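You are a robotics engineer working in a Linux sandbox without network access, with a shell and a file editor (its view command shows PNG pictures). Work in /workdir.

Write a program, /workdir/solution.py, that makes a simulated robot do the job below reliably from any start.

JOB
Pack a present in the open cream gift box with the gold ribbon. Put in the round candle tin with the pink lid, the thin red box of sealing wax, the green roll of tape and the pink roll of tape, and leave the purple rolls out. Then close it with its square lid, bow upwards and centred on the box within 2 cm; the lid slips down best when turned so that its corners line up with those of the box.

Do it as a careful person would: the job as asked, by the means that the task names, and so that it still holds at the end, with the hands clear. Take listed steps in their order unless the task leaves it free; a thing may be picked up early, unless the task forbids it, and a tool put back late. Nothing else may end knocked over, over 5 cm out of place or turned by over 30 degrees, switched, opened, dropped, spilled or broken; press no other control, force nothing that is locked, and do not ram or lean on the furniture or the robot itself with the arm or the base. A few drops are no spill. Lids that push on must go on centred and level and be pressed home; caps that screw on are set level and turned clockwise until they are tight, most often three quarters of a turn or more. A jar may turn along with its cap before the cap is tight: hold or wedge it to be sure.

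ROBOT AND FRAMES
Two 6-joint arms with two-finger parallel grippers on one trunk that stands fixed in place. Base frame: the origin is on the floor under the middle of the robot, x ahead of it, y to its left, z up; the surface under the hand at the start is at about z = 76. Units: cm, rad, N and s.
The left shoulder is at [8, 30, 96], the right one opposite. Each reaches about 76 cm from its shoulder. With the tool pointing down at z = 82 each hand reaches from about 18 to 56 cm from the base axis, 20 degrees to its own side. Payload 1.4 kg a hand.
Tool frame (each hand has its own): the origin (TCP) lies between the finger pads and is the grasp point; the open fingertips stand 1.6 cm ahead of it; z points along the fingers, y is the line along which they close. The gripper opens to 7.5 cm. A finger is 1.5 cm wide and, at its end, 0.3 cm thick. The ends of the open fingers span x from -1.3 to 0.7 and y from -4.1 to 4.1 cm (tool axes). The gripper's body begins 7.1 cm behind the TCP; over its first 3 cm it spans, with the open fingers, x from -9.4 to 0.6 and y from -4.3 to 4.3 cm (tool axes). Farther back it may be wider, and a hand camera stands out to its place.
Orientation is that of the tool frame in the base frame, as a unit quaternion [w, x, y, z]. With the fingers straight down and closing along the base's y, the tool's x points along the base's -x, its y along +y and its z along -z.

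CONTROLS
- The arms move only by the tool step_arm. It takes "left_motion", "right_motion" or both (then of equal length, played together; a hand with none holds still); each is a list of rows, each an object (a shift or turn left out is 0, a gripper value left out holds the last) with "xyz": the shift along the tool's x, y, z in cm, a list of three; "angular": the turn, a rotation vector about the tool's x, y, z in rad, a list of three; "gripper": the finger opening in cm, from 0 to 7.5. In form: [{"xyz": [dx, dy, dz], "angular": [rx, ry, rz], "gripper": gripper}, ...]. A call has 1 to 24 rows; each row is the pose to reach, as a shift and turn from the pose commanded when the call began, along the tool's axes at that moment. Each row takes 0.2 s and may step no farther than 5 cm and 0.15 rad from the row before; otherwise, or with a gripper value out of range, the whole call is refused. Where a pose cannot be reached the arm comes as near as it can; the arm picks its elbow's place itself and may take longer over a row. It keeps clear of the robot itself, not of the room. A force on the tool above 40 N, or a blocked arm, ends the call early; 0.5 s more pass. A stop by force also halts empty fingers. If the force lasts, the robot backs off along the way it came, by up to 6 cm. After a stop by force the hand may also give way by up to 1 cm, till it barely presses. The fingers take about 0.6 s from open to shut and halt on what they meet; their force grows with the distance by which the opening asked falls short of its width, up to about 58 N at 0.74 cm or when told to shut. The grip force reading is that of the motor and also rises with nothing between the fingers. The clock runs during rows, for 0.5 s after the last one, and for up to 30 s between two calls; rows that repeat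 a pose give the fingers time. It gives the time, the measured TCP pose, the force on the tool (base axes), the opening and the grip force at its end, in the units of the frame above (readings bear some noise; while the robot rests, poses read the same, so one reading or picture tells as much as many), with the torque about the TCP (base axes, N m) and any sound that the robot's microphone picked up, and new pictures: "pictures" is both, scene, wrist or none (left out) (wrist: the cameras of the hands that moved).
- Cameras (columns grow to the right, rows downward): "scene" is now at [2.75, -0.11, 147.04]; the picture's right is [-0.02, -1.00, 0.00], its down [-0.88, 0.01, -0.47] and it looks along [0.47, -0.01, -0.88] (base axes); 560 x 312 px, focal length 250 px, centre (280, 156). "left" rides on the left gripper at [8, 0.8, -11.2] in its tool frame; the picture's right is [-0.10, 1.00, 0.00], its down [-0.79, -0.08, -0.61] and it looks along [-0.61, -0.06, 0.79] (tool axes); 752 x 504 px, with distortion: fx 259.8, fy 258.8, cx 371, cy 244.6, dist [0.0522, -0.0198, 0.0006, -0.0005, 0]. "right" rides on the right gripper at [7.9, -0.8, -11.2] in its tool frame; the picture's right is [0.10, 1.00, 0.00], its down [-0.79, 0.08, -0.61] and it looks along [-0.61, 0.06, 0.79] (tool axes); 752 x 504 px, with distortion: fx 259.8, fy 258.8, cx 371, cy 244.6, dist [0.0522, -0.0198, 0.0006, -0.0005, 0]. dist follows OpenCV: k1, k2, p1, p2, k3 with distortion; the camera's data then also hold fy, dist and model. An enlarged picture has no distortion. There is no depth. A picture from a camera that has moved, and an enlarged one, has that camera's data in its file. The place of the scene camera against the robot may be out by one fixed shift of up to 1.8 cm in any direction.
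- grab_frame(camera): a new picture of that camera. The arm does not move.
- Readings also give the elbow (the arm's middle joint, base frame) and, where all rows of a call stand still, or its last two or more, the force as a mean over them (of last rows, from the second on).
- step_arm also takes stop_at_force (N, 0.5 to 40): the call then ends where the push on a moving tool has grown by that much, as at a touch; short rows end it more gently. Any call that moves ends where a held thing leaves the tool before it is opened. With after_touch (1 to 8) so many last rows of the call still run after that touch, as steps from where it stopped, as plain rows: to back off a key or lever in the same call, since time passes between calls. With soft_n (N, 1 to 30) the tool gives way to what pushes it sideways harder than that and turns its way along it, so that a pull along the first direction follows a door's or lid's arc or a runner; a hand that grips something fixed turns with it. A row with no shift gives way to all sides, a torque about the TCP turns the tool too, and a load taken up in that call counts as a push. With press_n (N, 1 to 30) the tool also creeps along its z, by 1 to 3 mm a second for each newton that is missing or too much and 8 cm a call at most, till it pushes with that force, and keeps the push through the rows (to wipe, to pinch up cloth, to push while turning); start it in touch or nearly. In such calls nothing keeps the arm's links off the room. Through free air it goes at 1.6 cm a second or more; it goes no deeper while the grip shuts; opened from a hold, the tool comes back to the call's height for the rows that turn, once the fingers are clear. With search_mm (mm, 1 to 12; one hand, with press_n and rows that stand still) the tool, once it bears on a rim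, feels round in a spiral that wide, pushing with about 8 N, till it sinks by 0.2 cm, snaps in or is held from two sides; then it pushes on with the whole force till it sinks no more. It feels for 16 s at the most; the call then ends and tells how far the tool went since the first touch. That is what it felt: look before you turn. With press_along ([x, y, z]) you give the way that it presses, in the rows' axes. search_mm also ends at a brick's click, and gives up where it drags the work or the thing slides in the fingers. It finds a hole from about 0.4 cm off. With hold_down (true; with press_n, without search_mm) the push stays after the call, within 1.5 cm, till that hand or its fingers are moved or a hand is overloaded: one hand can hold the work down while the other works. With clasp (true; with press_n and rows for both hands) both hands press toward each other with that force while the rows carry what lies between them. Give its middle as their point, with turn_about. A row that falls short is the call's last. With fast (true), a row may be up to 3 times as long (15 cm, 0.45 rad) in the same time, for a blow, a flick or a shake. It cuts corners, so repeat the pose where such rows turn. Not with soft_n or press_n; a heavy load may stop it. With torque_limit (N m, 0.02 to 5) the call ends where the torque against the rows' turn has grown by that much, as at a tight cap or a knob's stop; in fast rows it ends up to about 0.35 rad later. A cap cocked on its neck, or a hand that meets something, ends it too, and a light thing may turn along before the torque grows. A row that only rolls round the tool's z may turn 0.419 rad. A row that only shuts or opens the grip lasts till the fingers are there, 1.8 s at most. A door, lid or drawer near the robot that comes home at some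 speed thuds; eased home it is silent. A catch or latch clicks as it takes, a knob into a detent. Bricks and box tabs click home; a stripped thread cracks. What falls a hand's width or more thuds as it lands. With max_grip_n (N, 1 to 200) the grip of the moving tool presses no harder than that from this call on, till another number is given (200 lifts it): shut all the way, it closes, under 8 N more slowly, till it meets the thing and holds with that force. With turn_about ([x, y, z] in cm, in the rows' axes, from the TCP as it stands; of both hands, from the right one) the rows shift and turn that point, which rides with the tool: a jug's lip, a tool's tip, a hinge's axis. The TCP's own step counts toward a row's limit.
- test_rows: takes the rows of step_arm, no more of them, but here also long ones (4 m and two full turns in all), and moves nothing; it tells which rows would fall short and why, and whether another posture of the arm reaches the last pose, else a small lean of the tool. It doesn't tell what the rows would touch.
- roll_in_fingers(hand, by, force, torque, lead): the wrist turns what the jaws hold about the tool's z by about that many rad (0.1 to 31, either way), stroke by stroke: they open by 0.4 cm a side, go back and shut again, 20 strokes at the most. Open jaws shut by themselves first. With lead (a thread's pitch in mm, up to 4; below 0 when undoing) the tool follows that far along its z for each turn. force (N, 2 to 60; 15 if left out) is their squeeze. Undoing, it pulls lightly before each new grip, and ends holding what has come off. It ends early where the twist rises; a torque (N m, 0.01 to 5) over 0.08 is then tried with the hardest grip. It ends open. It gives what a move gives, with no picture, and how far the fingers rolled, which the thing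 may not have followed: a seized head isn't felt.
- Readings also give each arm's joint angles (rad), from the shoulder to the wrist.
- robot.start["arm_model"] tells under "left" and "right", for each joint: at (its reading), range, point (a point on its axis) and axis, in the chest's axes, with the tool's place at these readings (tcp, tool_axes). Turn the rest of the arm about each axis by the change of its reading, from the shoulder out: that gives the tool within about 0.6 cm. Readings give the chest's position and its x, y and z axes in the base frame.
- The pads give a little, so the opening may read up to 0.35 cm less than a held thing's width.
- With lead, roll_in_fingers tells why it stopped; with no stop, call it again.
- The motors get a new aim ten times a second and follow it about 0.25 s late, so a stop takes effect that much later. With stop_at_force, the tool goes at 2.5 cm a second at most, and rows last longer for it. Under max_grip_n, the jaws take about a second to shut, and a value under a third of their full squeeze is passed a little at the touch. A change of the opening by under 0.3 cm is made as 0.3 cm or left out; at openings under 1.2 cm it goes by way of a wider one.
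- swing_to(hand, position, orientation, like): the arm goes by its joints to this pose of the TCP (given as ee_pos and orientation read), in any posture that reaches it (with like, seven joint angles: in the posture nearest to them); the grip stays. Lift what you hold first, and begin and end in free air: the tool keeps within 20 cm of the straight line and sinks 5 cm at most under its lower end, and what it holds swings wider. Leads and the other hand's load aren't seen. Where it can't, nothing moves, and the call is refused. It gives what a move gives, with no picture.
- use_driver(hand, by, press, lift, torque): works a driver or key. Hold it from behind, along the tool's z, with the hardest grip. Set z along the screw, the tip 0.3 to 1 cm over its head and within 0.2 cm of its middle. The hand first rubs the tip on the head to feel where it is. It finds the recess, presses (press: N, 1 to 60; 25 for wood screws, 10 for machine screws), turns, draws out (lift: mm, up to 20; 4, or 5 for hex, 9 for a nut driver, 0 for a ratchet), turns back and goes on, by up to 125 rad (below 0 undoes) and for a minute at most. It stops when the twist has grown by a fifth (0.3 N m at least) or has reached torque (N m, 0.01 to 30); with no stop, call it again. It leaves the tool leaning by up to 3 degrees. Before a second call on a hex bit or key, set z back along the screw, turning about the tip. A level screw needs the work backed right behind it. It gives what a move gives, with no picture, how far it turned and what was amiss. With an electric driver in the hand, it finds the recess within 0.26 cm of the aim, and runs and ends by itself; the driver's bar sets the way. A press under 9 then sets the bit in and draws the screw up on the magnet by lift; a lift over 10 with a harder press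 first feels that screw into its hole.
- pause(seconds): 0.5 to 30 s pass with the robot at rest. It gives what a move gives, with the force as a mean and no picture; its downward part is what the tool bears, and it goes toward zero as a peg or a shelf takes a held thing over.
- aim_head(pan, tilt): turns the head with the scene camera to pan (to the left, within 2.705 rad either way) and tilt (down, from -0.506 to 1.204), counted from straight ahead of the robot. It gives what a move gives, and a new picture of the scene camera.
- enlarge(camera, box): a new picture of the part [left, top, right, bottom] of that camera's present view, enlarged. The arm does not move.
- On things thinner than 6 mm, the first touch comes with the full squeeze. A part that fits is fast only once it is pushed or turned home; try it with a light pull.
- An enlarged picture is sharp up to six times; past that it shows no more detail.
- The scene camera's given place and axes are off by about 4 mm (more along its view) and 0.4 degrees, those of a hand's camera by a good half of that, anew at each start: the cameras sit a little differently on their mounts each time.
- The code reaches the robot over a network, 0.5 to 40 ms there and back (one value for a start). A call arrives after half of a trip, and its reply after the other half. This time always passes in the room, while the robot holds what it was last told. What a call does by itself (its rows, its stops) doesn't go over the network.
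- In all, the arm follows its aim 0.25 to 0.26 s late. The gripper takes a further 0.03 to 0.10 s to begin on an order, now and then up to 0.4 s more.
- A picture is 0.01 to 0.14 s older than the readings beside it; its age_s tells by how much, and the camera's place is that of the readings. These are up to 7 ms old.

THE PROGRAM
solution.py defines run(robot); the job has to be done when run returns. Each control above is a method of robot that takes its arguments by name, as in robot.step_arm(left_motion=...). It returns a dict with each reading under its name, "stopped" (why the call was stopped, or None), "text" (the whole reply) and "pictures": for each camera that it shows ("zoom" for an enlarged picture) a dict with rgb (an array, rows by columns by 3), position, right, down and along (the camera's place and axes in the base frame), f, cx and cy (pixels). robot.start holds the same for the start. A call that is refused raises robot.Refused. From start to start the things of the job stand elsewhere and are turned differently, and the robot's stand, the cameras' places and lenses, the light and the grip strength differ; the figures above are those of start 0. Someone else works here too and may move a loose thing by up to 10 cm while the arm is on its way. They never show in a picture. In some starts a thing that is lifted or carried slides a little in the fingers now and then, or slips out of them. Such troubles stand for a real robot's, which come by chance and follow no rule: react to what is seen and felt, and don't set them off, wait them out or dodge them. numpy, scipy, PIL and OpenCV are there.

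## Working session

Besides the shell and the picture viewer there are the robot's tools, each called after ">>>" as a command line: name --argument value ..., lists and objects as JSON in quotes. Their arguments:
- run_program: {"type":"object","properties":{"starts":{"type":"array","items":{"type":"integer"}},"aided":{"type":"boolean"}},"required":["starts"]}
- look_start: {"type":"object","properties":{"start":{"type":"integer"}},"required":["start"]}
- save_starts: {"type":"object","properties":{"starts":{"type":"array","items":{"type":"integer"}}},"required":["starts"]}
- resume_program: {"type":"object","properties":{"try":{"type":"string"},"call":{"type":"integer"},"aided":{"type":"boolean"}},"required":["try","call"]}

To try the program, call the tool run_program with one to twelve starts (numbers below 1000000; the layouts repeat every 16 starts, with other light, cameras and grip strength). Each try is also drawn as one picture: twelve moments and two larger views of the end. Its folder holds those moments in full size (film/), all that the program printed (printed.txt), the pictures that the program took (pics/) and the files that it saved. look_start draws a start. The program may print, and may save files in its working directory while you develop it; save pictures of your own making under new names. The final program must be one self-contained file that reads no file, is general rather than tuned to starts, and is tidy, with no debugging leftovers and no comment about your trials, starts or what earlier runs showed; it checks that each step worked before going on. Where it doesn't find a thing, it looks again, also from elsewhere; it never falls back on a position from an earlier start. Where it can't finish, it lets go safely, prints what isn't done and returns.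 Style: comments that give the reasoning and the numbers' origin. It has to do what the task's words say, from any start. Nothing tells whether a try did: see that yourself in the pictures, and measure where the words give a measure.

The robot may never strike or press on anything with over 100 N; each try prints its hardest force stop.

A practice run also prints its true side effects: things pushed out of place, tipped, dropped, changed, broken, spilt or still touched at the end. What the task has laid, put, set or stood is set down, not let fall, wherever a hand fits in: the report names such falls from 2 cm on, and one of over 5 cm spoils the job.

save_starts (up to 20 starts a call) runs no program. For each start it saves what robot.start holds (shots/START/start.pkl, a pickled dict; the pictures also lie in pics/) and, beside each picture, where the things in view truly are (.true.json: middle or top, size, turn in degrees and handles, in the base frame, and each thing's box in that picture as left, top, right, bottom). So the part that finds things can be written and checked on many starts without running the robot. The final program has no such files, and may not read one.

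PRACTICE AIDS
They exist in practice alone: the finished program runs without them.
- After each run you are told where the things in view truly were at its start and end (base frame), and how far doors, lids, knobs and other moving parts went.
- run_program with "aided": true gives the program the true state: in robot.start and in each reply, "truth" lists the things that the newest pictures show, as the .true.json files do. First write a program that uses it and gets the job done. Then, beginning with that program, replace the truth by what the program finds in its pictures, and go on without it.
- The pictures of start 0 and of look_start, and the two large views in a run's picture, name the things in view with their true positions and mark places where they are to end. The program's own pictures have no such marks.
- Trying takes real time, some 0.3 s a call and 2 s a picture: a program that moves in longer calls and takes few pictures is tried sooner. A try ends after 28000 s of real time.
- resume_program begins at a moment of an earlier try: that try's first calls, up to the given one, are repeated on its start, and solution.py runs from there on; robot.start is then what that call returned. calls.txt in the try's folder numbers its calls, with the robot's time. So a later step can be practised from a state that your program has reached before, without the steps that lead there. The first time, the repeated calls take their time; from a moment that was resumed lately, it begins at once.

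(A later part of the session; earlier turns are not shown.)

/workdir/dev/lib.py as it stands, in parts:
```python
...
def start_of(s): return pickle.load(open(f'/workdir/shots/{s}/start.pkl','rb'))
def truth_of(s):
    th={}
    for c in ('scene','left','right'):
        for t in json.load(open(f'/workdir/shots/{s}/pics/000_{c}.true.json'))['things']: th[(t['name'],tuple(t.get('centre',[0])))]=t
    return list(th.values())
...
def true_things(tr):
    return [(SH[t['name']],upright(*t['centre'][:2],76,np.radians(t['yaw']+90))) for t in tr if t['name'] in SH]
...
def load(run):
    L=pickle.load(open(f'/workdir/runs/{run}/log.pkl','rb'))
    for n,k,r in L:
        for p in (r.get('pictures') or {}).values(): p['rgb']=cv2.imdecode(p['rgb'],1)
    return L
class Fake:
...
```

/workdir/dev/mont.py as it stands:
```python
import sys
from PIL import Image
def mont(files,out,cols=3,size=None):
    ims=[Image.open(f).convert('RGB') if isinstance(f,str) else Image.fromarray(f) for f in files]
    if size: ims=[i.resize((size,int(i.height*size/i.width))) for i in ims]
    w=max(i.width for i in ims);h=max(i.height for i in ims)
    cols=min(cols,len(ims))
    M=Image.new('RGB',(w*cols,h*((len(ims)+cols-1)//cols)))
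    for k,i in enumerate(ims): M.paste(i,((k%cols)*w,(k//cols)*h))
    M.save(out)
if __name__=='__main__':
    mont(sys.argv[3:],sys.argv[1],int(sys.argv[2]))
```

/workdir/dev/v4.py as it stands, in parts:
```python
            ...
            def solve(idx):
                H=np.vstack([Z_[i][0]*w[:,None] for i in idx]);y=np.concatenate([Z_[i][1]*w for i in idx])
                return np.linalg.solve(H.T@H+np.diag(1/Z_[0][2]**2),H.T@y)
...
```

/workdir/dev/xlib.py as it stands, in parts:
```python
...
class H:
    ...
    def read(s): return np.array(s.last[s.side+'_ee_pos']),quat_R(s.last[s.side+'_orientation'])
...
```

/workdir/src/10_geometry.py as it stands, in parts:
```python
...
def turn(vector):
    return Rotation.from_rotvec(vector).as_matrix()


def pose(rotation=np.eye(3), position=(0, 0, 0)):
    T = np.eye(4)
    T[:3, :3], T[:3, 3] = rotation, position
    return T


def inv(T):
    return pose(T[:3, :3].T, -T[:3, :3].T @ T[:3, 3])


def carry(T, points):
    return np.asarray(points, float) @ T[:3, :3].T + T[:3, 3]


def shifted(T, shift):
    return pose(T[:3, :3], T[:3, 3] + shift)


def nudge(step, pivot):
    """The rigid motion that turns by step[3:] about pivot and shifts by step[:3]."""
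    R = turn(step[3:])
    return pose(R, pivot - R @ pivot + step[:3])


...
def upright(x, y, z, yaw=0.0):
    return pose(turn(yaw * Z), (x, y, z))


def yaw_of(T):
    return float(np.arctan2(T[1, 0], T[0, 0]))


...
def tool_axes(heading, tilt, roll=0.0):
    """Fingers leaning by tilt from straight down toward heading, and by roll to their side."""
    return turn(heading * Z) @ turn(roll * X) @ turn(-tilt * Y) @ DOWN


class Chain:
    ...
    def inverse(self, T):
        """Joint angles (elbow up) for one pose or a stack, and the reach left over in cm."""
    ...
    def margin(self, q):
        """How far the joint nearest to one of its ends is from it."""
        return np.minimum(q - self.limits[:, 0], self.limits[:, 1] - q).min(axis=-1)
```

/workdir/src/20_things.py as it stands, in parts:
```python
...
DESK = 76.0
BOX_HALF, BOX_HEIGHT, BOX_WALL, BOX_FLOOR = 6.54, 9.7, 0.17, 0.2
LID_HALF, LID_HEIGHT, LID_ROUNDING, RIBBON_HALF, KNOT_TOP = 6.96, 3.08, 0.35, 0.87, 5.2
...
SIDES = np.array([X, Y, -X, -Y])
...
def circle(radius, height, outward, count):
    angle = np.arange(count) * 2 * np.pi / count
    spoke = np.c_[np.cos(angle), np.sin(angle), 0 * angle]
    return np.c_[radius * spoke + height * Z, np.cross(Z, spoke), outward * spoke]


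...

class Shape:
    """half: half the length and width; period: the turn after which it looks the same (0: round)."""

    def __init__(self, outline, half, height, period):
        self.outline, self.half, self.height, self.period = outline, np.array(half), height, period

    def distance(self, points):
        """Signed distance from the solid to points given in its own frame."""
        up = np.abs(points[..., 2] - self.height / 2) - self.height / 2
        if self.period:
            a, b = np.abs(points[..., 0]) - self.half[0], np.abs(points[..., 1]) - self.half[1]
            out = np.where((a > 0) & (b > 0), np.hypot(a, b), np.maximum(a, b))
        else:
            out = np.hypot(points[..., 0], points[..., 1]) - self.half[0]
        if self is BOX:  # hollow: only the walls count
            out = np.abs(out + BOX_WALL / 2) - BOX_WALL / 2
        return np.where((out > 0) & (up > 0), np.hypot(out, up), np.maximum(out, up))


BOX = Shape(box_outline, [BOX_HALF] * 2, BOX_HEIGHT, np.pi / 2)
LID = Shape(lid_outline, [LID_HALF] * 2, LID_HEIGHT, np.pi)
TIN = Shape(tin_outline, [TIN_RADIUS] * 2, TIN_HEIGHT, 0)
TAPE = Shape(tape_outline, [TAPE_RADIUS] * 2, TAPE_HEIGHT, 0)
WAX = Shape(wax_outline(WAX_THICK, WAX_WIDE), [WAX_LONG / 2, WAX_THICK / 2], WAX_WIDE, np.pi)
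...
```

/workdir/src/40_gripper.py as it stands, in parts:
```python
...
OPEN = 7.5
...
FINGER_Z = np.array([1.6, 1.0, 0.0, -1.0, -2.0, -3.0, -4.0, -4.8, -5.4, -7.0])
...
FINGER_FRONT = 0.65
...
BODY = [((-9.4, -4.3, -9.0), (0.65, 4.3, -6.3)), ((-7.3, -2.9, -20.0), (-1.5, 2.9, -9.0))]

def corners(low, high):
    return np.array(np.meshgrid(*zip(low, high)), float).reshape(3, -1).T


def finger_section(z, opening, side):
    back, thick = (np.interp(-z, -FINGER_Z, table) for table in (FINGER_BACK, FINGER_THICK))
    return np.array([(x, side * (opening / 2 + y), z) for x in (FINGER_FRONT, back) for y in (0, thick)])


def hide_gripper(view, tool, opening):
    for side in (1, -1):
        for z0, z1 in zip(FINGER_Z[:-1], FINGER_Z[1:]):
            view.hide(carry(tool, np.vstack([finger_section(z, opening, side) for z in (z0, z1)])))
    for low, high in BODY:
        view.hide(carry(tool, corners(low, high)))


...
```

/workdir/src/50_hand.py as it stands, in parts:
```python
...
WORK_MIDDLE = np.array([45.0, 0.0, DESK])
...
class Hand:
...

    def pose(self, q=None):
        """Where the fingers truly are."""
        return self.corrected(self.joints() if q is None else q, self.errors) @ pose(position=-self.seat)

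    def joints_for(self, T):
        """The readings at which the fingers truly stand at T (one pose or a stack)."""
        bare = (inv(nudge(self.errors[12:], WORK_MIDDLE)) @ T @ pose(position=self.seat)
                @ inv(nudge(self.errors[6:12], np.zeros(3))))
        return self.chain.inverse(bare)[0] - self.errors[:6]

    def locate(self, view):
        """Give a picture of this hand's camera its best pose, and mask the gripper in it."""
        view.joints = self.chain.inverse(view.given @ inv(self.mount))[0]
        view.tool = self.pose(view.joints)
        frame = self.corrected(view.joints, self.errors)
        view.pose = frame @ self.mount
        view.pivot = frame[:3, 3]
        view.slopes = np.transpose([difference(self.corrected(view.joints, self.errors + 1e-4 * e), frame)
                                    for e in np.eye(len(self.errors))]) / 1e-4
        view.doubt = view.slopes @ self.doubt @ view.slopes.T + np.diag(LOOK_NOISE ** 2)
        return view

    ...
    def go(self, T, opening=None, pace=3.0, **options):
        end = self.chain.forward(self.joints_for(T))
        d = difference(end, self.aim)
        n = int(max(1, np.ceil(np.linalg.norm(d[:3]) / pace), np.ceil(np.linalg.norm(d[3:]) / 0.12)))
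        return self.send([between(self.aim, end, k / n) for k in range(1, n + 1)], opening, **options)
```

View /tmp/a.png

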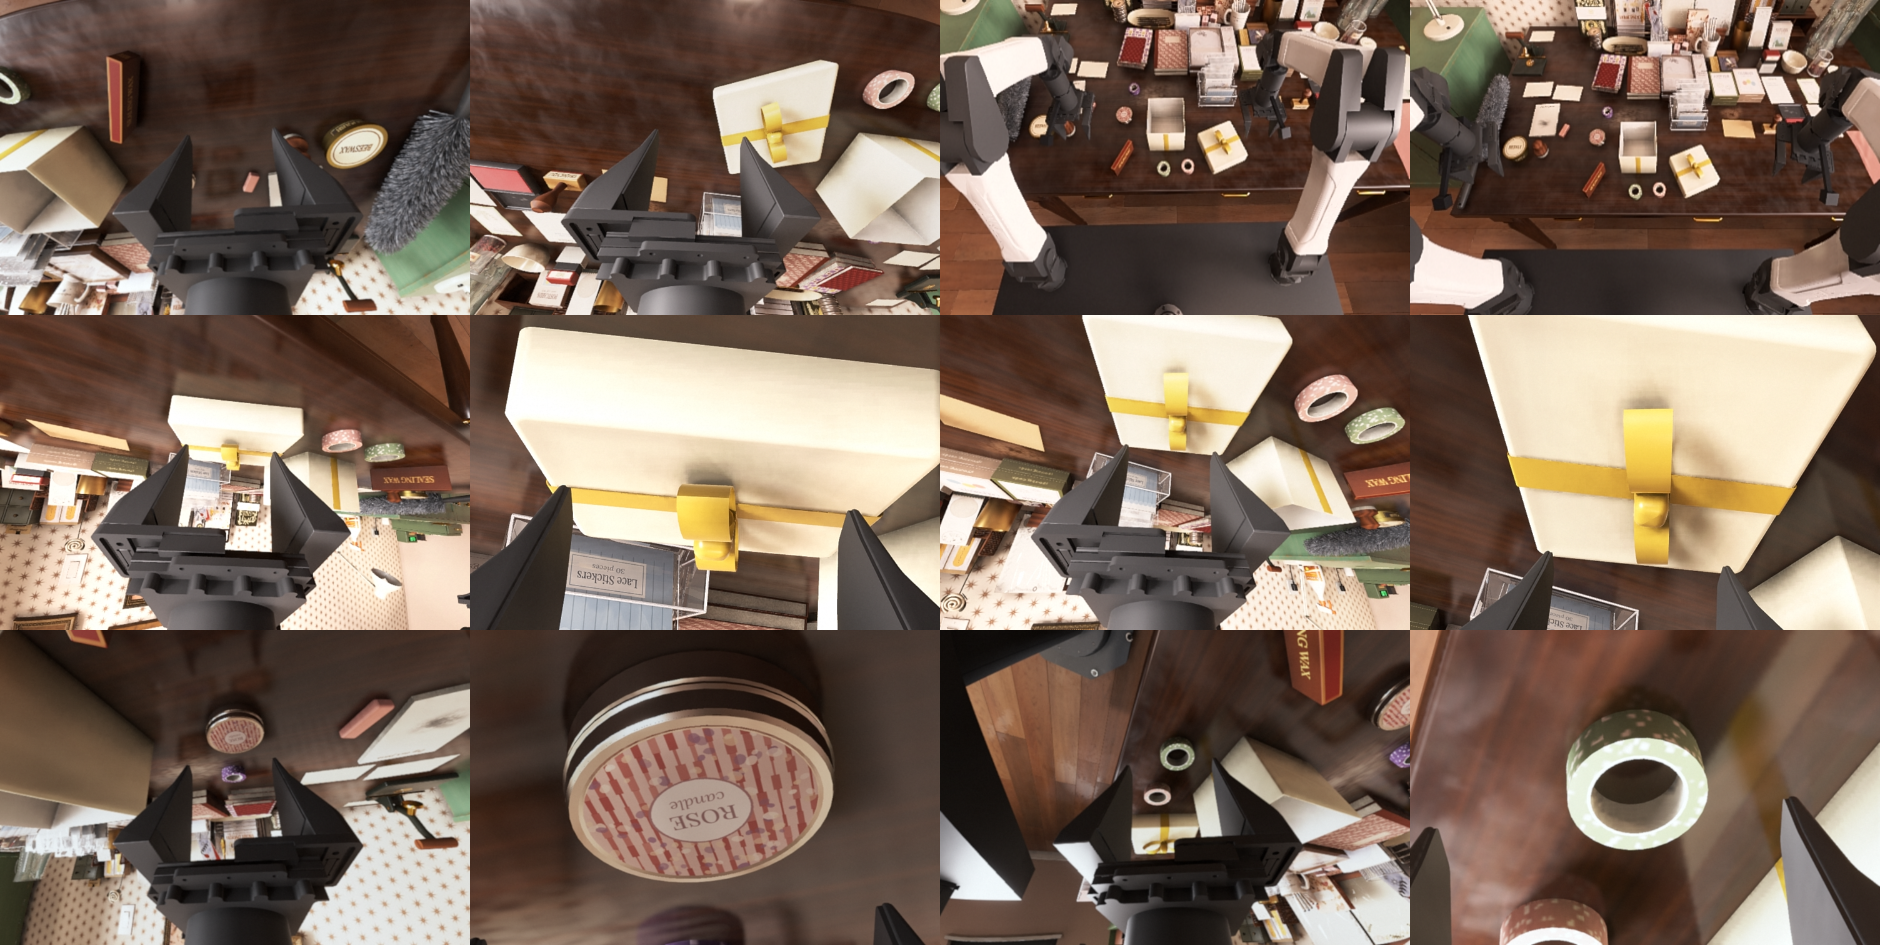

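```bash
cd /workdir && python3 - <<'E'
import re
p='src/40_gripper.py'; s=open(p).read()
s=s.replace('''def hide_gripper(''','''def skin(low, high, spacing):
    """Points on the faces of a block."""
    steps = [np.linspace(a, b, 2 + int((b - a) / spacing)) for a, b in zip(low, high)]
    grid = np.array(np.meshgrid(*steps)).reshape(3, -1).T
    return grid[(np.isclose(grid, low) | np.isclose(grid, high)).any(1)]


def gripper_cloud(opening):
    """Points on the fingers, the rail and the motor, for checks of clearance."""
    points = [skin(*BODY[0], 2.5), [(-4.4, 0, -18) + p for p in circle(2.9, 0, 1, 8)[:, :3]],
              [(-4.4, 0, -12) + p for p in circle(2.9, 0, 1, 8)[:, :3]]]
    for side in (1, -1):
        for z in np.r_[np.linspace(1.6, -5.4, 11), -7]:
            section = finger_section(z, opening, side)
            points += [section, np.linspace(section[1], section[3], 2 + int(-section[3, 0] / 2.2))[1:-1]]
    return np.vstack(points)


def hide_gripper(''')
s=s.replace('''

def corners(''','''# The camera on its rod, as balls (x, y, z, radius) that cover it on either hand.
CAMERA = np.array([(x, 0, -11.5, 0.7) for x in np.arange(-1.5, 6.1, 0.75)]
                  + [(7.6, y, -11.7, 1.6) for y in (-0.8, 0.8)])


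def corners(''',1)
open(p,'w').write(s)

p='src/20_things.py'; s=open(p).read()
a=s.index('class Shape:'); b=s.index('BOX = Shape')
s=s[:a]+'''def gap(out, up):
    """Signed distance from a prism, given those from its sides and from its top."""
    return np.where((out > 0) & (up > 0), np.hypot(out, up), np.maximum(out, up))


class Shape:
    """half: half the length and width; period: the turn after which it looks the same (0: round)."""

    def __init__(self, outline, half, height, period):
        self.outline, self.half, self.height, self.period = outline, np.array(half), height, period
        if period:
            foot = np.vstack([np.linspace(n - t, n + t, 6)[:-1] * [*half, 0]
                              for n, t in zip(SIDES, np.roll(SIDES, -1, 0))])
        else:
            foot = circle(half[0], 0, 1, 16)[:, :3]
        self.hull = np.vstack([foot, foot + height * Z])

    def outside(self, points):
        """Signed distance from the footprint to points given in the shape's own frame."""
        if self.period:
            return gap(np.abs(points[..., 0]) - self.half[0], np.abs(points[..., 1]) - self.half[1])
        return np.hypot(points[..., 0], points[..., 1]) - self.half[0]

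    def distance(self, points):
        return gap(self.outside(points), points[..., 2] - self.height)


'''+s[b:]
open(p,'w').write(s)

p='src/10_geometry.py'; s=open(p).read()
a=s.index('def pose('); b=s.index('def shifted(')
s=s[:a]+'''def pose(rotation=np.eye(3), position=(0, 0, 0)):
    rotation, position = np.asarray(rotation), np.asarray(position)
    T = np.zeros(np.broadcast_shapes(rotation.shape[:-2], position.shape[:-1]) + (4, 4))
    T[..., :3, :3], T[..., :3, 3], T[..., 3, 3] = rotation, position, 1
    return T


def inv(T):
    return pose(T[:3, :3].T, -T[:3, :3].T @ T[:3, 3])


def carry(T, points):
    """Points moved by one pose, or by each of a stack of poses."""
    if T.ndim == 3:
        return points @ T[:, :3, :3].swapaxes(1, 2) + T[:, None, :3, 3]
    return np.asarray(points, float) @ T[:3, :3].T + T[:3, 3]


'''+s[b:]
s=s.replace("return pose(T[:3, :3], T[:3, 3] + shift)","return pose(T[..., :3, :3], T[..., :3, 3] + shift)")
open(p,'w').write(s)

p='src/50_hand.py'; s=open(p).read()
a=s.index('    def joints_for('); b=s.index('    def locate(')
s=s[:a]+'''    def solve(self, T):
        """The readings at which the fingers truly stand at T (one pose or a stack), and the
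        ease of that posture: under 0 it can't be taken, from 1 on it is comfortable."""
        bare = (inv(nudge(self.errors[12:], WORK_MIDDLE)) @ T @ pose(position=self.seat)
                @ inv(nudge(self.errors[6:12], np.zeros(3))))
        q, spare = self.chain.inverse(bare)
        q = q - self.errors[:6]
        return q, np.minimum((spare - 0.3) / 1.7, (self.chain.margin(q) - 0.05) / 0.2)

'''+s[b:]
s=s.replace("self.joints_for(T)","self.solve(T)[0]")
open(p,'w').write(s)
E
cat > src/60_plan.py <<'E'


# ---------------------------------------------------------------------------
# Planning: poses that keep the gripper clear of everything and that the arm can take.
# A plan's cost is about 0 where it is roomy and passes 1 where the hand would graze something.
# ---------------------------------------------------------------------------

RIM = DESK + BOX_HEIGHT
PAD_X = -0.35  # the middle of the fingertips' pads
RELEASE = 0.6  # how much wider than a thing the fingers open inside the box


def optimise(cost, middle, span, rounds=7, size=300):
    """A small evolution strategy within middle +- span. Returns the best cost and its numbers."""
    random = np.random.default_rng(0)
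    middle, span = np.array(middle, float), np.array(span, float)
    trials = middle + span * random.uniform(-1, 1, (4 * size, len(span)))
    for k in range(rounds):
        costs = cost(trials)
        order = np.argsort(costs)[:size // 10]
        best = costs[order[0]], trials[order[0]]
        scatter = 0.35 * 0.68 ** k * span * random.normal(size=(size, len(span)))
        trials = np.vstack([trials[order], np.repeat(trials[order], 10, 0) + scatter])
        trials = np.clip(trials, middle - span, middle + span)
    return best


def tightness(clearance, scale=0.45):
    """1 at a graze, a tenth at 1 cm; within a collision it goes on rising evenly."""
    return np.exp(-np.maximum(clearance, 0) / scale) + np.maximum(-clearance, 0) / scale


def strain(hand, tools):
    ease = hand.solve(tools)[1]
    return 0.4 * (1 - np.clip(ease, 0, 1)) ** 2 + np.where(ease < 0, 2 - ease, 0)


def clearance(tools, opening, obstacles):
    """The least distance from the gripper at each pose to solids, listed as (shape, pose)."""
    balls = np.vstack([np.pad(gripper_cloud(opening), ((0, 0), (0, 1))), CAMERA])
    least = np.full(len(tools), 9.0)
    for shape, T in obstacles:
        distance = shape.distance(carry(inv(T) @ tools, balls[:, :3])) - balls[:, 3]
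        least = np.minimum(least, distance.min(1))
    return least


def width_of(shape):
    return 2 * RIBBON_HALF if shape is LID else 2 * shape.half[1]


def grip_on(shape, tilt):
    """The tool's pose in a thing's frame: leaning by tilt along its x, closing across it."""
    axes = tool_axes(0, tilt)
    # Heights of the fingertips and of the middle of the pinch. The lid is held by its knot, the
    # standing wax box by its upper 2.2 cm and flat things with the tips just off the desk.
    if shape is LID:
        tips, pinch = LID_HEIGHT + 0.35, KNOT_TOP - 0.8
    else:
        tips = max(shape.height - 2.2, 0.3)
        pinch = max(tips + 0.9, shape.height - 1.2)
    height = tips - (axes @ (FINGER_FRONT, 0, FINGER_Z[0]))[2]
    along = (pinch - height - PAD_X * axes[2, 0]) / axes[2, 2]
    return pose(axes, pinch * Z - axes @ (PAD_X, 0, along))


def plan_pick(hand, shape, T, tilt, obstacles):
    """The cost and the thing's frame, turned so that grip_on gives the best grasp."""
    yaws = np.arange(0, 2 * np.pi - 0.01, shape.period or np.radians(5))
    frames = T @ pose(turn(yaws[:, None] * Z))
    tools = frames @ grip_on(shape, tilt)
    opening = min(width_of(shape) + 2.2, OPEN)
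    cost = (tightness(clearance(tools, opening, obstacles), 0.8)
            + np.maximum(strain(hand, tools), strain(hand, shifted(tools, 3 * Z)))
            + 0.03 * hand.solve(tools)[0][:, 5] ** 2)
    # Beyond the job's things stands clutter that isn't modelled, up to 12 cm tall: keep over
    # the thing or on the near side of it.
    body = carry(tools, np.vstack([gripper_cloud(opening), CAMERA[:, :3]]))
    beyond = np.where(body[..., 2] < DESK + 12.5, body[..., 0] - T[0, 3], 0).max(1)
    cost += 0.03 * np.maximum(beyond - 6, 0) * (T[0, 3] + beyond > 50)
    return cost.min(), frames[cost.argmin()]


def plan_place(hand, shape, grip, box, packed):
    """The cost, the thing's pose in the box, and the shift from there to its way in at the rim.

    The gripper's rail is nearly as long as the box is wide, so the hand goes in leaning, with
    the camera hanging outside the near wall. `packed` lists (shape, pose) in the box's frame.
    """
    cloud = gripper_cloud(min(width_of(shape) + RELEASE, OPEN))
    inner = BOX_HALF - BOX_WALL

    def unpack(trials):
        centre = np.c_[trials[:, :2], np.zeros(len(trials))]
        rest, off_centre = np.full(len(trials), BOX_FLOOR), np.zeros(len(trials))
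        for other, T in packed:  # it rests on the highest thing under its middle
            local = carry(inv(T), centre)
            on = (other.outside(local) < 0) & (T[2, 3] + other.height > rest)
            rest = np.where(on, T[2, 3] + other.height, rest)
            steady = 0.3 if other is WAX else other.half[1] - 1.9
            off_centre = np.where(on, np.maximum(np.hypot(*local[:, :2].T) - steady, 0)
                                  + 9 * (other is WAX) + 0.5 * (shape is WAX), off_centre)
        axes = turn(trials[:, 2:3] * Z) @ turn(np.c_[trials[:, 3:5], np.zeros(len(trials))])
        low = (shape.hull @ axes[:, 2].T).min(0)
        frames = pose(axes, centre + (rest + trials[:, 5] - low)[:, None] * Z)
        entry = np.c_[trials[:, 6:], BOX_HEIGHT + 0.8 - rest - trials[:, 5]]
        return frames, entry, rest, off_centre

    def cost(trials):
        frames, entry, rest, off_centre = unpack(trials)
        total = np.maximum(strain(hand, box @ frames @ grip), strain(hand, box @ shifted(frames, entry) @ grip))
        total += (0.5 * off_centre + 0.25 * (frames[:, 2, 3] - rest) + 0.02 * np.hypot(*entry[:, :2].T)
                  + 3 * trials[:, 3] ** 2 * (shape is WAX))
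        if not packed:  # leave room beside the first thing
            total -= 0.05 * np.abs(trials[:, :2]).max(1)
        worth = total < np.sort(total)[:200].max() + 1  # skip what is hopeless already
        frames, entry, rest = frames[worth], entry[worth], rest[worth]
        least = np.full(len(frames), 9.0)
        for share in (0, 0.3, 0.6, 0.9):
            at = shifted(frames, share * entry)
            fingers, thing, camera = carry(at @ grip, cloud), carry(at, shape.hull), carry(at @ grip, CAMERA[:, :3])
            inside = np.concatenate([fingers, thing], 1)
            gaps = [gap(inner - np.maximum(np.abs(inside[..., 0]), np.abs(inside[..., 1])), inside[..., 2] - BOX_HEIGHT),
                    gap(np.abs(BOX.outside(camera) + BOX_WALL / 2), camera[..., 2] - BOX_HEIGHT) - CAMERA[:, 3],
                    fingers[..., 2] - BOX_FLOOR + 1.2]
            for other, T in packed if share < 0.5 else []:
                under = (T[2, 3] + other.height < rest + 0.01)[:, None]
                gaps += [other.distance(carry(inv(T), fingers)) + 1.2 * under,
                         other.distance(carry(inv(T), thing)) + 9 * under]
            least = np.minimum(least, np.min([g.min(1) for g in gaps], 0))
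        total[worth] += tightness(least)
        total[~worth] += 9
        cost.least = least
        return total

    toward = box[:3, 3] - hand.chain.base
    facing = np.arctan2(toward[1], toward[0]) - yaw_of(box)
    room = inner - shape.half[1]
    least, best = optimise(cost, [0, 0, facing, 0, 0, 0.6, 0, 0], [room, room, 2.0, 0.2, 0.25, 0.6, 2.5, 2.5])
    frames, entry = unpack(best[None])[:2]
    cost(best[None]); plan_place.debug = (cost.least[0], best)
    return least, frames[0], entry[0]
E
cat > dev/p1.py <<'E'
exec(open('/workdir/dev/lib.py').read())
import time
def layout(s):
    th={}
    for q in (s,s+16,s+32):
        try:
            for t in truth_of(q): th[(t['name'],tuple(np.round(t.get('centre',[0])[:2])))]=t
        except Exception as e: pass
    T=true_things(th.values())
    if not any(a is TIN for a,b in T): T.append((TIN,upright(60,18,76)))
    return T
if __name__=='__main__':
  for s in map(int,sys.argv[1:]):
    st=start_of(s); H=[Hand(Fake(st),k) for k in ('left','right')]
    T=layout(s); box=[b for a,b in T if a is BOX][0]
    todo=[t for t in T if t[0] is TIN]+[t for t in T if t[0] is WAX]+[t for t in T if t[0] is TAPE]
    packed=[]; print('start',s,box[:2,3])
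    for it in todo:
        t0=time.time(); res=[]
        T=[t for t in T if t is not it]
        for h in H:
            for tilt in np.radians([10,20,30,40,50]):
                c,f=plan_pick(h,it[0],it[1],tilt,T)
                if c>1: continue
                c2,fr,en=plan_place(h,it[0],grip_on(it[0],tilt),box,packed)
                res.append((c+c2,c,c2,h.side,tilt,fr,plan_place.debug,h))
        if not res: print('   none'); continue
        r=min(res,key=lambda r:r[0]); fr=r[5]; b=r[6][1]
        print('  %s %s tilt %2.0f pick %.2f place %.2f clr %.2f'%({TIN:'tin',WAX:'wax',TAPE:'tap'}[it[0]],r[3][0],np.degrees(r[4]),r[1],r[2],r[6][0]),fr[:3,3],np.degrees(b[2:5]).round(),b[5:],'%.1fs'%(time.time()-t0))
        packed.append((it[0],upright(fr[0,3],fr[1,3],round(carry(fr,it[0].hull)[:,2].min()-b[5],3),yaw_of(fr))))
E
python3 dev/p1.py 0 1 2 3 4 5 6 7 > /tmp/o1 & python3 dev/p1.py 8 9 10 11 12 13 14 15 > /tmp/o2; wait; cat /tmp/o1 /tmp/o2
```

```text
start 0 [48.4  0.8]
  tin l tilt 30 pick 0.01 place 0.62 clr 0.27 [-0.65 -1.92  0.66] [-92.  -4.   3.] [ 0.17 -1.13  2.32] 0.6s
  wax l tilt 40 pick 0.00 place 0.44 clr 1.12 [ 0.4  -0.98  2.36] [-44.  -2.   2.] [0.17 0.17 0.59] 0.6s
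  tap l tilt 40 pick 0.02 place 1.39 clr -0.02 [-1.51 -3.09  2.92] [-128.    6.   12.] [ 0.4  -1.31 -0.89] 1.4s
  tap l tilt 50 pick 0.01 place 0.70 clr 0.52 [-1.85 -3.47  4.5 ] [-123.    8.   11.] [ 0.48 -1.63  0.13] 1.8s
start 1 [58.4 -4.6]
  tin l tilt 30 pick 0.02 place 0.74 clr 0.21 [-2.59  0.36  0.97] [-180.   -3.  -13.] [ 0.    2.41 -0.45] 0.3s
  wax r tilt 30 pick 0.00 place 0.43 clr 1.15 [-1.41  0.32  2.32] [-126.   -3.   -3.] [ 0.    0.57 -0.35] 1.0s
  tap r tilt 30 pick 0.00 place 1.65 clr -0.07 [ 2.41 -2.96  1.86] [-175.   11.    5.] [1.19 2.32 1.68] 1.2s
  tap r tilt 40 pick 0.00 place 0.81 clr 0.48 [ 2.07 -2.98  3.29] [-170.   11.   12.] [0.95 2.1  1.57] 1.2s
start 2 [49.2  0.3]
  tin l tilt 40 pick 0.01 place 0.67 clr 0.27 [1.79 1.39 0.94] [ 82. -10.   3.] [0.17 0.36 1.39] 0.6s
  wax l tilt 20 pick 0.03 place 0.46 clr 1.28 [0.88 0.31 2.56] [51.  1. -5.] [ 0.08  0.44 -0.2 ] 0.8s
  tap r tilt 50 pick 0.00 place 1.78 clr -0.16 [-3.05  1.91  1.87] [146.   5.  13.] [ 1.14 -0.82  0.03] 1.3s
  tap r tilt 40 pick 0.00 place 0.81 clr 0.37 [-3.06  1.98  3.13] [149.   1.   6.] [ 1.17 -0.68 -0.34] 1.6s
start 3 [53.2 -6.9]
  tin r tilt 50 pick 0.03 place 0.62 clr 0.30 [-0.11  1.61  0.9 ] [90.  1. 10.] [ 0.14  0.06 -0.42] 0.5s
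  wax r tilt 30 pick 0.00 place 0.37 clr 1.24 [-0.06  0.4   2.16] [42. -0.  0.] [ 0.11 -0.65 -0.65] 0.8s
  tap r tilt 50 pick 0.00 place 1.59 clr 0.15 [-1.41  3.72  3.13] [121. -11.  14.] [ 0.46 -2.33 -2.48] 1.2s
  tap r tilt 40 pick 0.03 place 0.59 clr 0.51 [-1.64  3.57  4.41] [124.  -4.   4.] [ 0.69 -2.29 -0.01] 1.6s
start 4 [48.9  1.1]
  tin l tilt 50 pick 0.04 place 0.71 clr 0.21 [-0.04  2.41  0.92] [92. -1. 12.] [ 0.04  0.87 -0.03] 0.4s
  wax r tilt 20 pick 0.00 place 0.37 clr 0.67 [-0.26 -2.61  0.43] [167.   7.  -2.] [0.   0.24 1.95] 0.9s
  tap l tilt 30 pick 0.04 place 0.11 clr 1.18 [0.25 2.32 2.03] [89. -1. -0.] [0.   1.69 0.02] 1.2s
  tap r tilt 50 pick 0.01 place 0.25 clr 1.16 [0.3  2.59 4.18] [163. -11.  12.] [ 0.04 -0.35  0.22] 1.3s
start 5 [55.3 -7.7]
  tin l tilt 50 pick 0.07 place 0.68 clr 0.17 [2.42 0.7  0.49] [3. 3. 2.] [ 0.08 -2.35 -0.38] 0.2s
  wax l tilt 40 pick 0.04 place 0.57 clr 0.79 [1.18 0.52 2.41] [-44.   5.   0.] [ 0.33 -0.31 -0.11] 0.5s
  tap r tilt 30 pick 0.09 place 1.65 clr -0.12 [-2.44 -2.37  1.7 ] [-2. -7.  7.] [ 1.13 -0.78 -0.05] 1.1s
  tap r tilt 20 pick 0.00 place 0.91 clr 0.30 [-2.63 -2.26  3.15] [-5. -5.  2.] [ 1.2  -0.26 -1.71] 1.3s
start 6 [59.9  0. ]
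  tin l tilt 30 pick 0.03 place 0.71 clr 0.21 [-0.37  1.73  0.57] [93.  1. -6.] [ 0.   0.4 -2.5] 0.3s
  wax l tilt 40 pick 0.00 place 0.51 clr 0.82 [-0.12  0.78  2.18] [134.  -3.   1.] [ 0.07  0.47 -1.82] 0.4s
  tap r tilt 40 pick 0.00 place 1.99 clr -0.38 [-1.05  0.48  2.57] [168.   2.  -1.] [ 0.5   0.12 -0.13] 1.0s
  tap r tilt 40 pick 0.00 place 2.00 clr -0.40 [-0.96  0.46  3.77] [167.  -5.  -5.] [ 0.    1.74 -1.55] 1.2s
start 7 [ 42.5 -10. ]
  tin l tilt 40 pick 0.00 place 0.57 clr 0.22 [-0.02 -2.44  0.43] [-89.  -0.   3.] [0.07 0.6  0.08] 0.6s
  wax r tilt 30 pick 0.00 place 0.35 clr 0.77 [-0.07  2.48  0.81] [-1.  3.  2.] [ 0.37  0.09 -0.14] 1.0s
  tap l tilt 30 pick 0.01 place 0.08 clr 1.33 [-0.54 -2.17  2.11] [-92.  -2.   2.] [ 0.    0.03 -0.05] 1.3s
  tap l tilt 40 pick 0.03 place 0.10 clr 1.40 [-0.77 -2.27  3.72] [-103.    2.    5.] [ 0.    0.14 -0.08] 1.6s
start 8 [ 39.  -10.4]
  tin l tilt 20 pick 0.02 place 0.69 clr 0.25 [-0.58  2.43  1.08] [-270.    4.   -6.] [0.47 1.21 0.07] 0.7s
  wax l tilt 30 pick 0.04 place 0.29 clr 0.79 [-0.1  -2.47  0.58] [-164.    5.   -1.] [0.24 0.15 0.08] 0.8s
  tap r tilt 20 pick 0.00 place 0.15 clr 1.27 [0.32 2.26 2.31] [-89.   4.   5.] [0.08 0.39 0.16] 1.5s
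  tap l tilt 30 pick 0.11 place 0.11 clr 1.32 [0.22 2.02 3.57] [-270.   -1.   -1.] [0.   2.01 0.4 ] 1.8s
start 9 [57.9  2.3]
  tin l tilt 30 pick 0.03 place 0.76 clr 0.25 [-0.04 -1.71  1.  ] [ -5. -11.   5.] [ 0.1  -2.5   1.18] 0.3s
  wax l tilt 40 pick 0.00 place 0.42 clr 1.06 [ 0.88 -0.88  2.28] [-45.  -0.   0.] [ 0.27 -0.05  0.4 ] 0.4s
  tap l tilt 10 pick 0.01 place 2.08 clr -0.08 [-2.1  -2.71  3.83] [  7.  -9. -14.] [ 1.2  -1.72 -0.53] 1.1s
  tap l tilt 30 pick 0.00 place 0.87 clr 0.30 [-2.39 -2.83  4.77] [-0. -9.  3.] [ 0.88 -0.19  1.7 ] 1.4s
start 10 [52.8 -6.9]
  tin l tilt 30 pick 0.01 place 0.77 clr 0.18 [0.09 1.77 0.77] [171. -10.  -0.] [ 0.    1.71 -1.07] 0.3s
  wax r tilt 30 pick 0.00 place 0.36 clr 1.33 [0.01 0.43 2.13] [131.   0.  -0.] [ 0.11  1.03 -0.23] 0.7s
  tap r tilt 40 pick 0.00 place 1.87 clr -0.20 [-3.3  -0.83  1.82] [203.  -7.  14.] [ 1.02  0.96 -1.4 ] 1.2s
  tap r tilt 40 pick 0.01 place 0.88 clr 0.37 [-3.35 -0.98  3.32] [215.  -7.   8.] [ 1.2   0.04 -1.81] 1.5s
start 11 [54.1  3.7]
  tin l tilt 30 pick 0.07 place 0.64 clr 0.28 [ 1.98 -1.75  0.93] [-83.  11.  -4.] [ 0.03  0.36 -0.97] 0.3s
  wax l tilt 40 pick 0.02 place 0.45 clr 0.61 [-0.29  2.69  0.76] [9. 7. 5.] [ 0.    0.43 -0.02] 0.7s
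  tap l tilt 40 pick 0.03 place 0.15 clr 1.16 [ 1.05 -2.46  2.09] [-78.   2.   1.] [0.02 0.69 2.25] 0.7s
  tap l tilt 40 pick 0.00 place 0.09 clr 1.40 [ 1.09 -2.56  3.59] [-74.  -1.  -1.] [ 0.   -1.19 -0.06] 1.4s
start 12 [43.5  2.2]
  tin l tilt 30 pick 0.01 place 0.59 clr 0.24 [-0.19  2.36  0.63] [89.  1. -3.] [ 0.21 -0.06  0.42] 0.5s
  wax l tilt 20 pick 0.02 place 0.39 clr 1.33 [-0.12  0.94  2.2 ] [40.  0.  2.] [ 0.03 -0.05 -1.8 ] 0.5s
  tap r tilt 50 pick 0.14 place 1.45 clr 0.08 [-1.29  3.81  3.66] [117. -10.  14.] [ 1.01 -0.47 -0.76] 1.3s
  tap l tilt 40 pick 0.05 place 0.81 clr 0.28 [-1.59  3.91  4.53] [121.  -6.   4.] [ 0.75 -1.01 -0.38] 1.5s
start 13 [49.4 -1.6]
  tin l tilt 40 pick 0.08 place 0.67 clr 0.23 [-1.42 -0.39  0.62] [-180.    3.    0.] [ 0.25 -1.5   0.65] 0.4s
  wax l tilt 30 pick 0.01 place 0.35 clr 1.30 [-0.51 -0.19  2.08] [-222.    0.   -0.] [0.07 0.68 0.94] 0.5s
  tap r tilt 50 pick 0.01 place 1.69 clr 0.14 [-3.39 -1.79  3.81] [-143.   -9.   14.] [ 1.18  0.43 -0.7 ] 1.1s
  tap l tilt 40 pick 0.00 place 0.65 clr 0.38 [-3.39 -2.1   4.19] [-139.   -5.    6.] [ 0.37  1.25 -1.86] 1.4s
start 14 [54.5  1.6]
  tin l tilt 30 pick 0.02 place 0.73 clr 0.26 [1.95 0.53 1.17] [ 81. -10.  -6.] [ 0.28 -0.6   0.72] 0.3s
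  wax l tilt 30 pick 0.01 place 0.49 clr 1.06 [0.76 0.73 2.45] [43.  4. -3.] [ 0.1  -0.7   0.66] 0.6s
  tap l tilt 50 pick 0.04 place 1.86 clr -0.16 [-1.09  4.17  2.02] [119. -11.  14.] [ 1.13 -2.4  -2.08] 0.5s
  tap l tilt 40 pick 0.01 place 1.08 clr 0.24 [-1.28  3.78  3.26] [119.  -8.   6.] [ 1.15 -1.69 -0.82] 1.3s
start 15 [49.2  6.5]
  tin l tilt 30 pick 0.01 place 0.62 clr 0.28 [ 1.67 -0.28  0.71] [-0. -2. -5.] [ 0.21 -2.01  0.07] 0.4s
  wax l tilt 10 pick 0.02 place 0.36 clr 1.40 [0.36 0.31 2.08] [-40.   4.   0.] [ 0.   -0.73 -1.3 ] 0.5s
  tap l tilt 40 pick 0.00 place 1.81 clr 0.05 [2.9  2.03 3.16] [44. -2. 11.] [ 0.75  1.72 -0.61] 1.1s
  tap l tilt 50 pick 0.00 place 0.70 clr 0.38 [3.08 2.28 4.41] [49. -3. 14.] [ 0.34 -2.07  0.86] 1.5s
```

```bash
cd /workdir && python3 - <<'E'
p='src/60_plan.py'; s=open(p).read()
s=s.replace("+ 9 * (other is WAX) + 0.5 * (shape is WAX)","+ 9 * (other is WAX) + 3 * (shape is WAX)")
s=s.replace("total -= 0.05 * np.abs(trials[:, :2]).max(1)","total -= 0.15 * np.sqrt(np.abs(trials[:, :2]) + 0.1).sum(1) + 0.1 * np.abs(trials[:, :2]).min(1)")
s=s.replace("[room, room, 2.0, 0.2, 0.25, 0.6, 2.5, 2.5]","[room, room, 2.0, 0.25, 0.25, 0.6, 2.5, 2.5]")
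s=s.replace("RELEASE = 0.6","RELEASE = 0.4").replace("rounds=7, size=300","rounds=9, size=400")
s=s.replace("tips = max(shape.height - 2.2, 0.3)","tips = max(shape.height - 1.9, 0.3)")
open(p,'w').write(s)
E
python3 dev/p1.py 0 1 2 3 4 5 6 7 > /tmp/o1 & python3 dev/p1.py 8 9 10 11 12 13 14 15 > /tmp/o2; wait; cat /tmp/o1 /tmp/o2 | cut -c1-100
```

```text
start 0 [48.4  0.8]
  tin l tilt 40 pick 0.01 place -0.00 clr 0.41 [ 2.3  -2.    0.98] [-80.  13.   4.] [0.   0.26 2.5 ]
  wax l tilt 30 pick 0.00 place 0.22 clr 0.90 [-2.58 -0.01  0.37] [-102.   -5.   -1.] [ 0.01 -0.6  -
  tap l tilt 30 pick 0.05 place 0.07 clr 1.33 [ 2.1  -0.73  2.06] [-10.  -1.  -1.] [ 0.01 -0.17  0.2
  tap r tilt 40 pick 0.02 place 0.06 clr 1.54 [ 2.17 -0.5   3.58] [-5. -1. -0.] [ 0.01 -0.75  0.11] 
start 1 [58.4 -4.6]
  tin l tilt 40 pick 0.01 place 0.15 clr 0.31 [-2.28  2.26  1.44] [-190.  -11.   -5.] [0.55 0.81 0.4
  wax r tilt 30 pick 0.00 place 0.36 clr 0.68 [ 2.25 -0.18  0.45] [-94.   5.  -1.] [0.08 2.03 0.34] 
  tap l tilt 40 pick 0.00 place 0.18 clr 1.16 [-2.66  1.05  2.17] [-186.   -3.   -2.] [ 0.04  1.76 -
  tap l tilt 40 pick 0.00 place 0.14 clr 1.41 [-2.72  1.28  3.69] [-194.    1.   -4.] [0.01 2.5  0.7
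start 2 [49.2  0.3]
  tin l tilt 30 pick 0.03 place -0.07 clr 0.42 [2.13 2.4  1.03] [ 9. 14. -4.] [ 0.   -0.17 -0.1 ] 1.
  wax l tilt 30 pick 0.04 place 0.20 clr 0.87 [ 0.07 -2.5   0.31] [-14.  -1.  -1.] [ 0.04 -0.13  1.0
  tap l tilt 30 pick 0.00 place 0.10 clr 1.30 [0.84 2.19 2.13] [81. -2. -2.] [ 0.04  0.33 -0.42] 3.1
  tap l tilt 40 pick 0.00 place 0.05 clr 1.51 [1.04 2.24 3.55] [78. -0.  0.] [ 0.01  0.35 -0.02] 3.9
start 3 [53.2 -6.9]
  tin r tilt 50 pick 0.03 place -0.01 clr 0.39 [-2.26  2.05  1.12] [102.  12.   9.] [0.07 0.01 0.17]
  wax r tilt 30 pick 0.00 place 0.26 clr 0.88 [2.53 0.05 0.6 ] [68. -2. -0.] [ 0.35 -0.92 -0.01] 1.6
  tap r tilt 10 pick 0.00 place 0.16 clr 1.27 [-2.29  1.02  2.29] [ 2.  6. -4.] [ 0.    1.09 -0.1 ] 
  tap r tilt 50 pick 0.01 place 0.19 clr 1.21 [-2.1   1.27  3.95] [119.   3.  11.] [0.01 0.11 0.19] 
start 4 [48.9  1.1]
  tin l tilt 50 pick 0.04 place 0.08 clr 0.39 [-2.03  2.23  1.3 ] [100.  10.   7.] [ 0.39 -0.21 -1.9
  wax r tilt 30 pick 0.00 place 0.29 clr 0.97 [-0.06 -2.41  0.75] [202.   3.  -1.] [0.47 0.09 1.56] 
  tap l tilt 40 pick 0.01 place 0.15 clr 1.23 [-0.89  2.78  2.11] [103.  -0.   3.] [ 0.01  1.42 -2.3
  tap r tilt 50 pick 0.01 place 0.22 clr 1.18 [-0.66  2.59  4.07] [151.  -8.  13.] [ 0.    0.1  -0.1
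start 5 [55.3 -7.7]
  tin l tilt 40 pick 0.03 place 0.12 clr 0.32 [ 1.84 -2.55  1.23] [-10. -14.  -2.] [ 0.24 -0.19  0.7
  wax r tilt 50 pick 0.02 place 0.52 clr 0.81 [-0.42  2.13  1.37] [30.  4. 11.] [ 0.09  0.32 -2.36] 
  tap l tilt 50 pick 0.03 place 0.30 clr 0.82 [ 2.91 -2.07  2.42] [-66.   8.   6.] [ 0.04 -1.16  1.1
  tap r tilt 40 pick 0.00 place 0.12 clr 1.27 [ 2.74 -1.87  3.63] [-26.  -2.   2.] [ 0.01 -1.49 -0.5
start 6 [59.9  0. ]
  tin l tilt 30 pick 0.03 place 0.06 clr 0.39 [-2.12  2.53  1.41] [ 99.  11. -14.] [ 0.21 -0.55 -0.8
  wax l tilt 40 pick 0.00 place 0.52 clr 0.67 [2.46 0.19 1.15] [83. -2.  0.] [ 0.91 -1.24 -0.4 ] 0.9
  tap r tilt 50 pick 0.00 place 0.17 clr 1.26 [-2.3   1.84  2.37] [165.  -5.   8.] [ 0.03  0.86 -0.5
  tap r tilt 40 pick 0.00 place 0.12 clr 1.23 [-2.47  1.64  3.6 ] [158.   1.  -2.] [ 0.    1.6  -0.5
start 7 [ 42.5 -10. ]
  tin r tilt 40 pick 0.03 place -0.06 clr 0.41 [ 2.18 -2.42  1.07] [-81.  13.   5.] [0.08 0.09 0.17]
  wax r tilt 20 pick 0.00 place 0.15 clr 0.98 [-0.05  2.17  0.3 ] [22.  2. -1.] [0.   0.13 0.61] 2.1
  tap l tilt 40 pick 0.00 place 0.11 clr 1.20 [ 1.27 -2.71  2.15] [-76.   2.   4.] [ 0.    0.09 -0.0
  tap r tilt 40 pick 0.02 place 0.08 clr 1.52 [ 1.09 -2.54  3.54] [-76.  -0.   0.] [ 0.   -0.26  2.1
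start 8 [ 39.  -10.4]
  tin l tilt 40 pick 0.09 place -0.00 clr 0.42 [-2.38  2.13  1.26] [-259.   12.   -1.] [ 0.33 -0.09 
  wax l tilt 20 pick 0.04 place 0.21 clr 0.93 [-0.05 -2.35  0.33] [-160.    2.   -1.] [0.04 0.17 1.6
  tap r tilt 10 pick 0.00 place 0.15 clr 1.28 [-1.51  2.28  2.36] [-92.  -8.  -4.] [ 0.   -0.03 -0.0
  tap l tilt 50 pick 0.03 place 0.15 clr 1.44 [-1.74  2.32  3.84] [-249.    2.    8.] [ 0.    1.6  -
start 9 [57.9  2.3]
  tin l tilt 40 pick 0.05 place 0.03 clr 0.34 [ 2.41 -2.22  1.15] [ -8. -13.  -0.] [ 0.21 -0.2   0.1
  wax l tilt 40 pick 0.00 place 0.32 clr 0.73 [0.   2.43 0.59] [4. 5. 2.] [ 0.13 -0.18  0.04] 1.0s
  tap l tilt 40 pick 0.00 place 0.20 clr 1.31 [ 2.33 -2.18  2.43] [-76.  10.  -1.] [ 0.03 -1.75 -0.2
  tap l tilt 50 pick 0.00 place 0.16 clr 1.43 [ 2.15 -2.17  3.86] [-72.   5.   5.] [ 0.05 -1.72  0.1
start 10 [52.8 -6.9]
  tin l tilt 40 pick 0.04 place -0.02 clr 0.42 [-2.37  2.34  1.19] [101.  13.   5.] [ 0.15  1.13 -1.
  wax r tilt 30 pick 0.00 place 0.19 clr 0.82 [-0.07 -2.04  0.29] [200.   0.   1.] [ 0.01  0.08 -0.1
  tap l tilt 40 pick 0.00 place 0.17 clr 1.01 [-1.61  2.27  2.19] [112.   3.   0.] [ 0.09 -0.24 -0.6
  tap l tilt 40 pick 0.03 place 0.10 clr 1.47 [-1.49  2.37  3.63] [107.   1.  -1.] [ 0.06  1.75 -0.6
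start 11 [54.1  3.7]
  tin l tilt 30 pick 0.07 place 0.01 clr 0.36 [2.4  2.4  1.15] [ 9. 13. -4.] [ 0.13 -1.05 -0.78] 0.6
  wax l tilt 30 pick 0.02 place 0.18 clr 0.82 [ 0.06 -2.69  0.23] [-17.  -1.  -0.] [ 0.02 -0.13  0.2
  tap l tilt 40 pick 0.03 place 0.25 clr 1.30 [2.27 1.43 2.73] [-83.  13.  14.] [0.01 0.25 0.43] 2.0
  tap r tilt 40 pick 0.02 place 0.11 clr 1.23 [2.07 1.61 3.64] [55. -2.  1.] [ 0.03 -0.78  0.4 ] 3.6
start 12 [43.5  2.2]
  tin l tilt 40 pick 0.01 place 0.02 clr 0.38 [1.92 2.31 1.12] [ 82. -11.   5.] [ 0.23  0.15 -0.06] 
  wax l tilt 20 pick 0.02 place 0.26 clr 0.90 [-0.04 -2.72  0.61] [-1. -5.  0.] [0.33 0.05 0.18] 1.1
  tap l tilt 40 pick 0.06 place 0.11 clr 1.42 [1.04 2.45 2.19] [82. -3.  1.] [0.07 0.9  0.22] 3.3s
  tap l tilt 40 pick 0.05 place 0.09 clr 1.54 [1.16 2.61 3.56] [77. -1.  1.] [ 0.   -1.39 -1.7 ] 3.8
start 13 [49.4 -1.6]
  tin l tilt 40 pick 0.08 place -0.05 clr 0.38 [-2.31  2.25  1.  ] [-260.   13.    5.] [0.   0.5  0.
  wax l tilt 20 pick 0.01 place 0.24 clr 0.90 [-0.05 -2.72  0.37] [-179.    4.   -1.] [ 0.01  0.01 -
  tap l tilt 40 pick 0.01 place 0.14 clr 1.44 [-1.99  1.94  2.38] [-260.   10.    3.] [ 0.   -0.09  
  tap l tilt 40 pick 0.00 place 0.12 clr 1.61 [-1.73  1.86  3.81] [-252.    5.    5.] [0.02 0.67 0.1
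start 14 [54.5  1.6]
  tin l tilt 50 pick 0.05 place 0.07 clr 0.39 [1.95 2.34 1.27] [11. 13. 13.] [ 0.04  0.43 -1.39] 0.6
  wax l tilt 30 pick 0.01 place 0.29 clr 0.86 [-2.91  0.04  0.41] [93.  8. -1.] [ 0.   -1.63 -0.09] 
  tap l tilt 50 pick 0.04 place 0.23 clr 1.47 [2.01 2.35 2.67] [15. 11. 12.] [ 0.07  0.12 -1.03] 1.1
  tap l tilt 30 pick 0.01 place 0.15 clr 1.12 [2.13 2.5  3.77] [76. -5. -5.] [ 0.    0.34 -0.  ] 3.0
start 15 [49.2  6.5]
  tin l tilt 20 pick 0.02 place 0.05 clr 0.40 [ 2.13 -2.1   1.32] [ 85. -14.   1.] [ 0.31 -0.7   0.5
  wax l tilt 20 pick 0.02 place 0.25 clr 0.86 [-0.09  2.42  0.51] [15.  2. -0.] [ 0.26  0.05 -1.15] 
  tap l tilt 30 pick 0.00 place 0.10 clr 1.24 [ 0.78 -2.11  2.09] [-79.   1.  -0.] [ 0.06 -0.47  0.3
  tap l tilt 20 pick 0.00 place 0.09 clr 1.53 [ 0.68 -1.99  3.64] [-85.   2.  -2.] [0.   0.3  1.05] 
```

```bash
cd /workdir && cat > dev/f3.py <<'E'
exec(open('/workdir/dev/lib.py').read())
from scipy.optimize import least_squares
L=load('008_start12')
H=Hand(Fake(L[0][2]),'right')
cmd=[];got=[];pos=[]
for i,(n,k,r) in enumerate(L):
    if n=='note' and 'cmd' in k:
        rr=L[i-1][2]; cmd.append(k['cmd']); got.append(np.delete(rr['right_joint angles'],2)); pos.append(rr['right_ee_pos'])
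cmd,got,pos=map(np.array,(cmd,got,pos)); n=len(cmd)//3
same=np.where(np.abs(np.diff(cmd,axis=0)).sum(1)==0)[0]
print('rest drift cm',np.abs(pos[same+1]-pos[same]).max(0), np.abs(got[same+1]-got[same]).max(0)*1e3)
for p in range(3):
  out=[]
  for j in range(6):
    C=cmd[p*n:(p+1)*n,j];G=got[p*n:(p+1)*n,j]
    def sim(x):
        b,k,off=x; lead=C[:-1]-G[:-1]-off
        return C[1:]-off-np.clip(lead+k*np.diff(C),-b,b)-G[1:]
    s=least_squares(sim,[.005,.5,0],x_scale=[.001,.1,.001])
    out.append('b%4.1f k%.2f o%4.1f r%.1f'%(s.x[0]*1e3,s.x[1],s.x[2]*1e3,s.fun.std()*1e3))
  print(' | '.join(out))
E
python3 dev/f3.py
```

```text
rest drift cm [0.13 0.03 0.19] [2. 2. 5. 2. 2. 2.]
b 5.1 k0.43 o-1.5 r1.6 | b10.5 k0.89 o-1.0 r1.6 | b 5.0 k0.95 o-0.2 r2.9 | b 3.5 k0.53 o-0.6 r2.1 | b 3.9 k0.79 o-1.0 r1.6 | b 4.7 k0.63 o 0.0 r2.2
b 2.0 k0.46 o 0.3 r1.4 | b12.2 k0.92 o-0.4 r1.1 | b 5.8 k0.65 o-0.6 r3.8 | b 5.8 k0.63 o 2.0 r2.9 | b 5.9 k0.80 o 0.8 r2.1 | b 3.7 k0.62 o 0.3 r1.7
b 4.0 k0.54 o 0.3 r1.2 | b13.7 k0.94 o-2.1 r1.3 | b 4.4 k0.49 o-4.2 r5.4 | b 3.4 k0.27 o 0.4 r5.0 | b 5.1 k0.84 o 1.2 r1.9 | b 4.9 k0.90 o 1.6 r1.7
```

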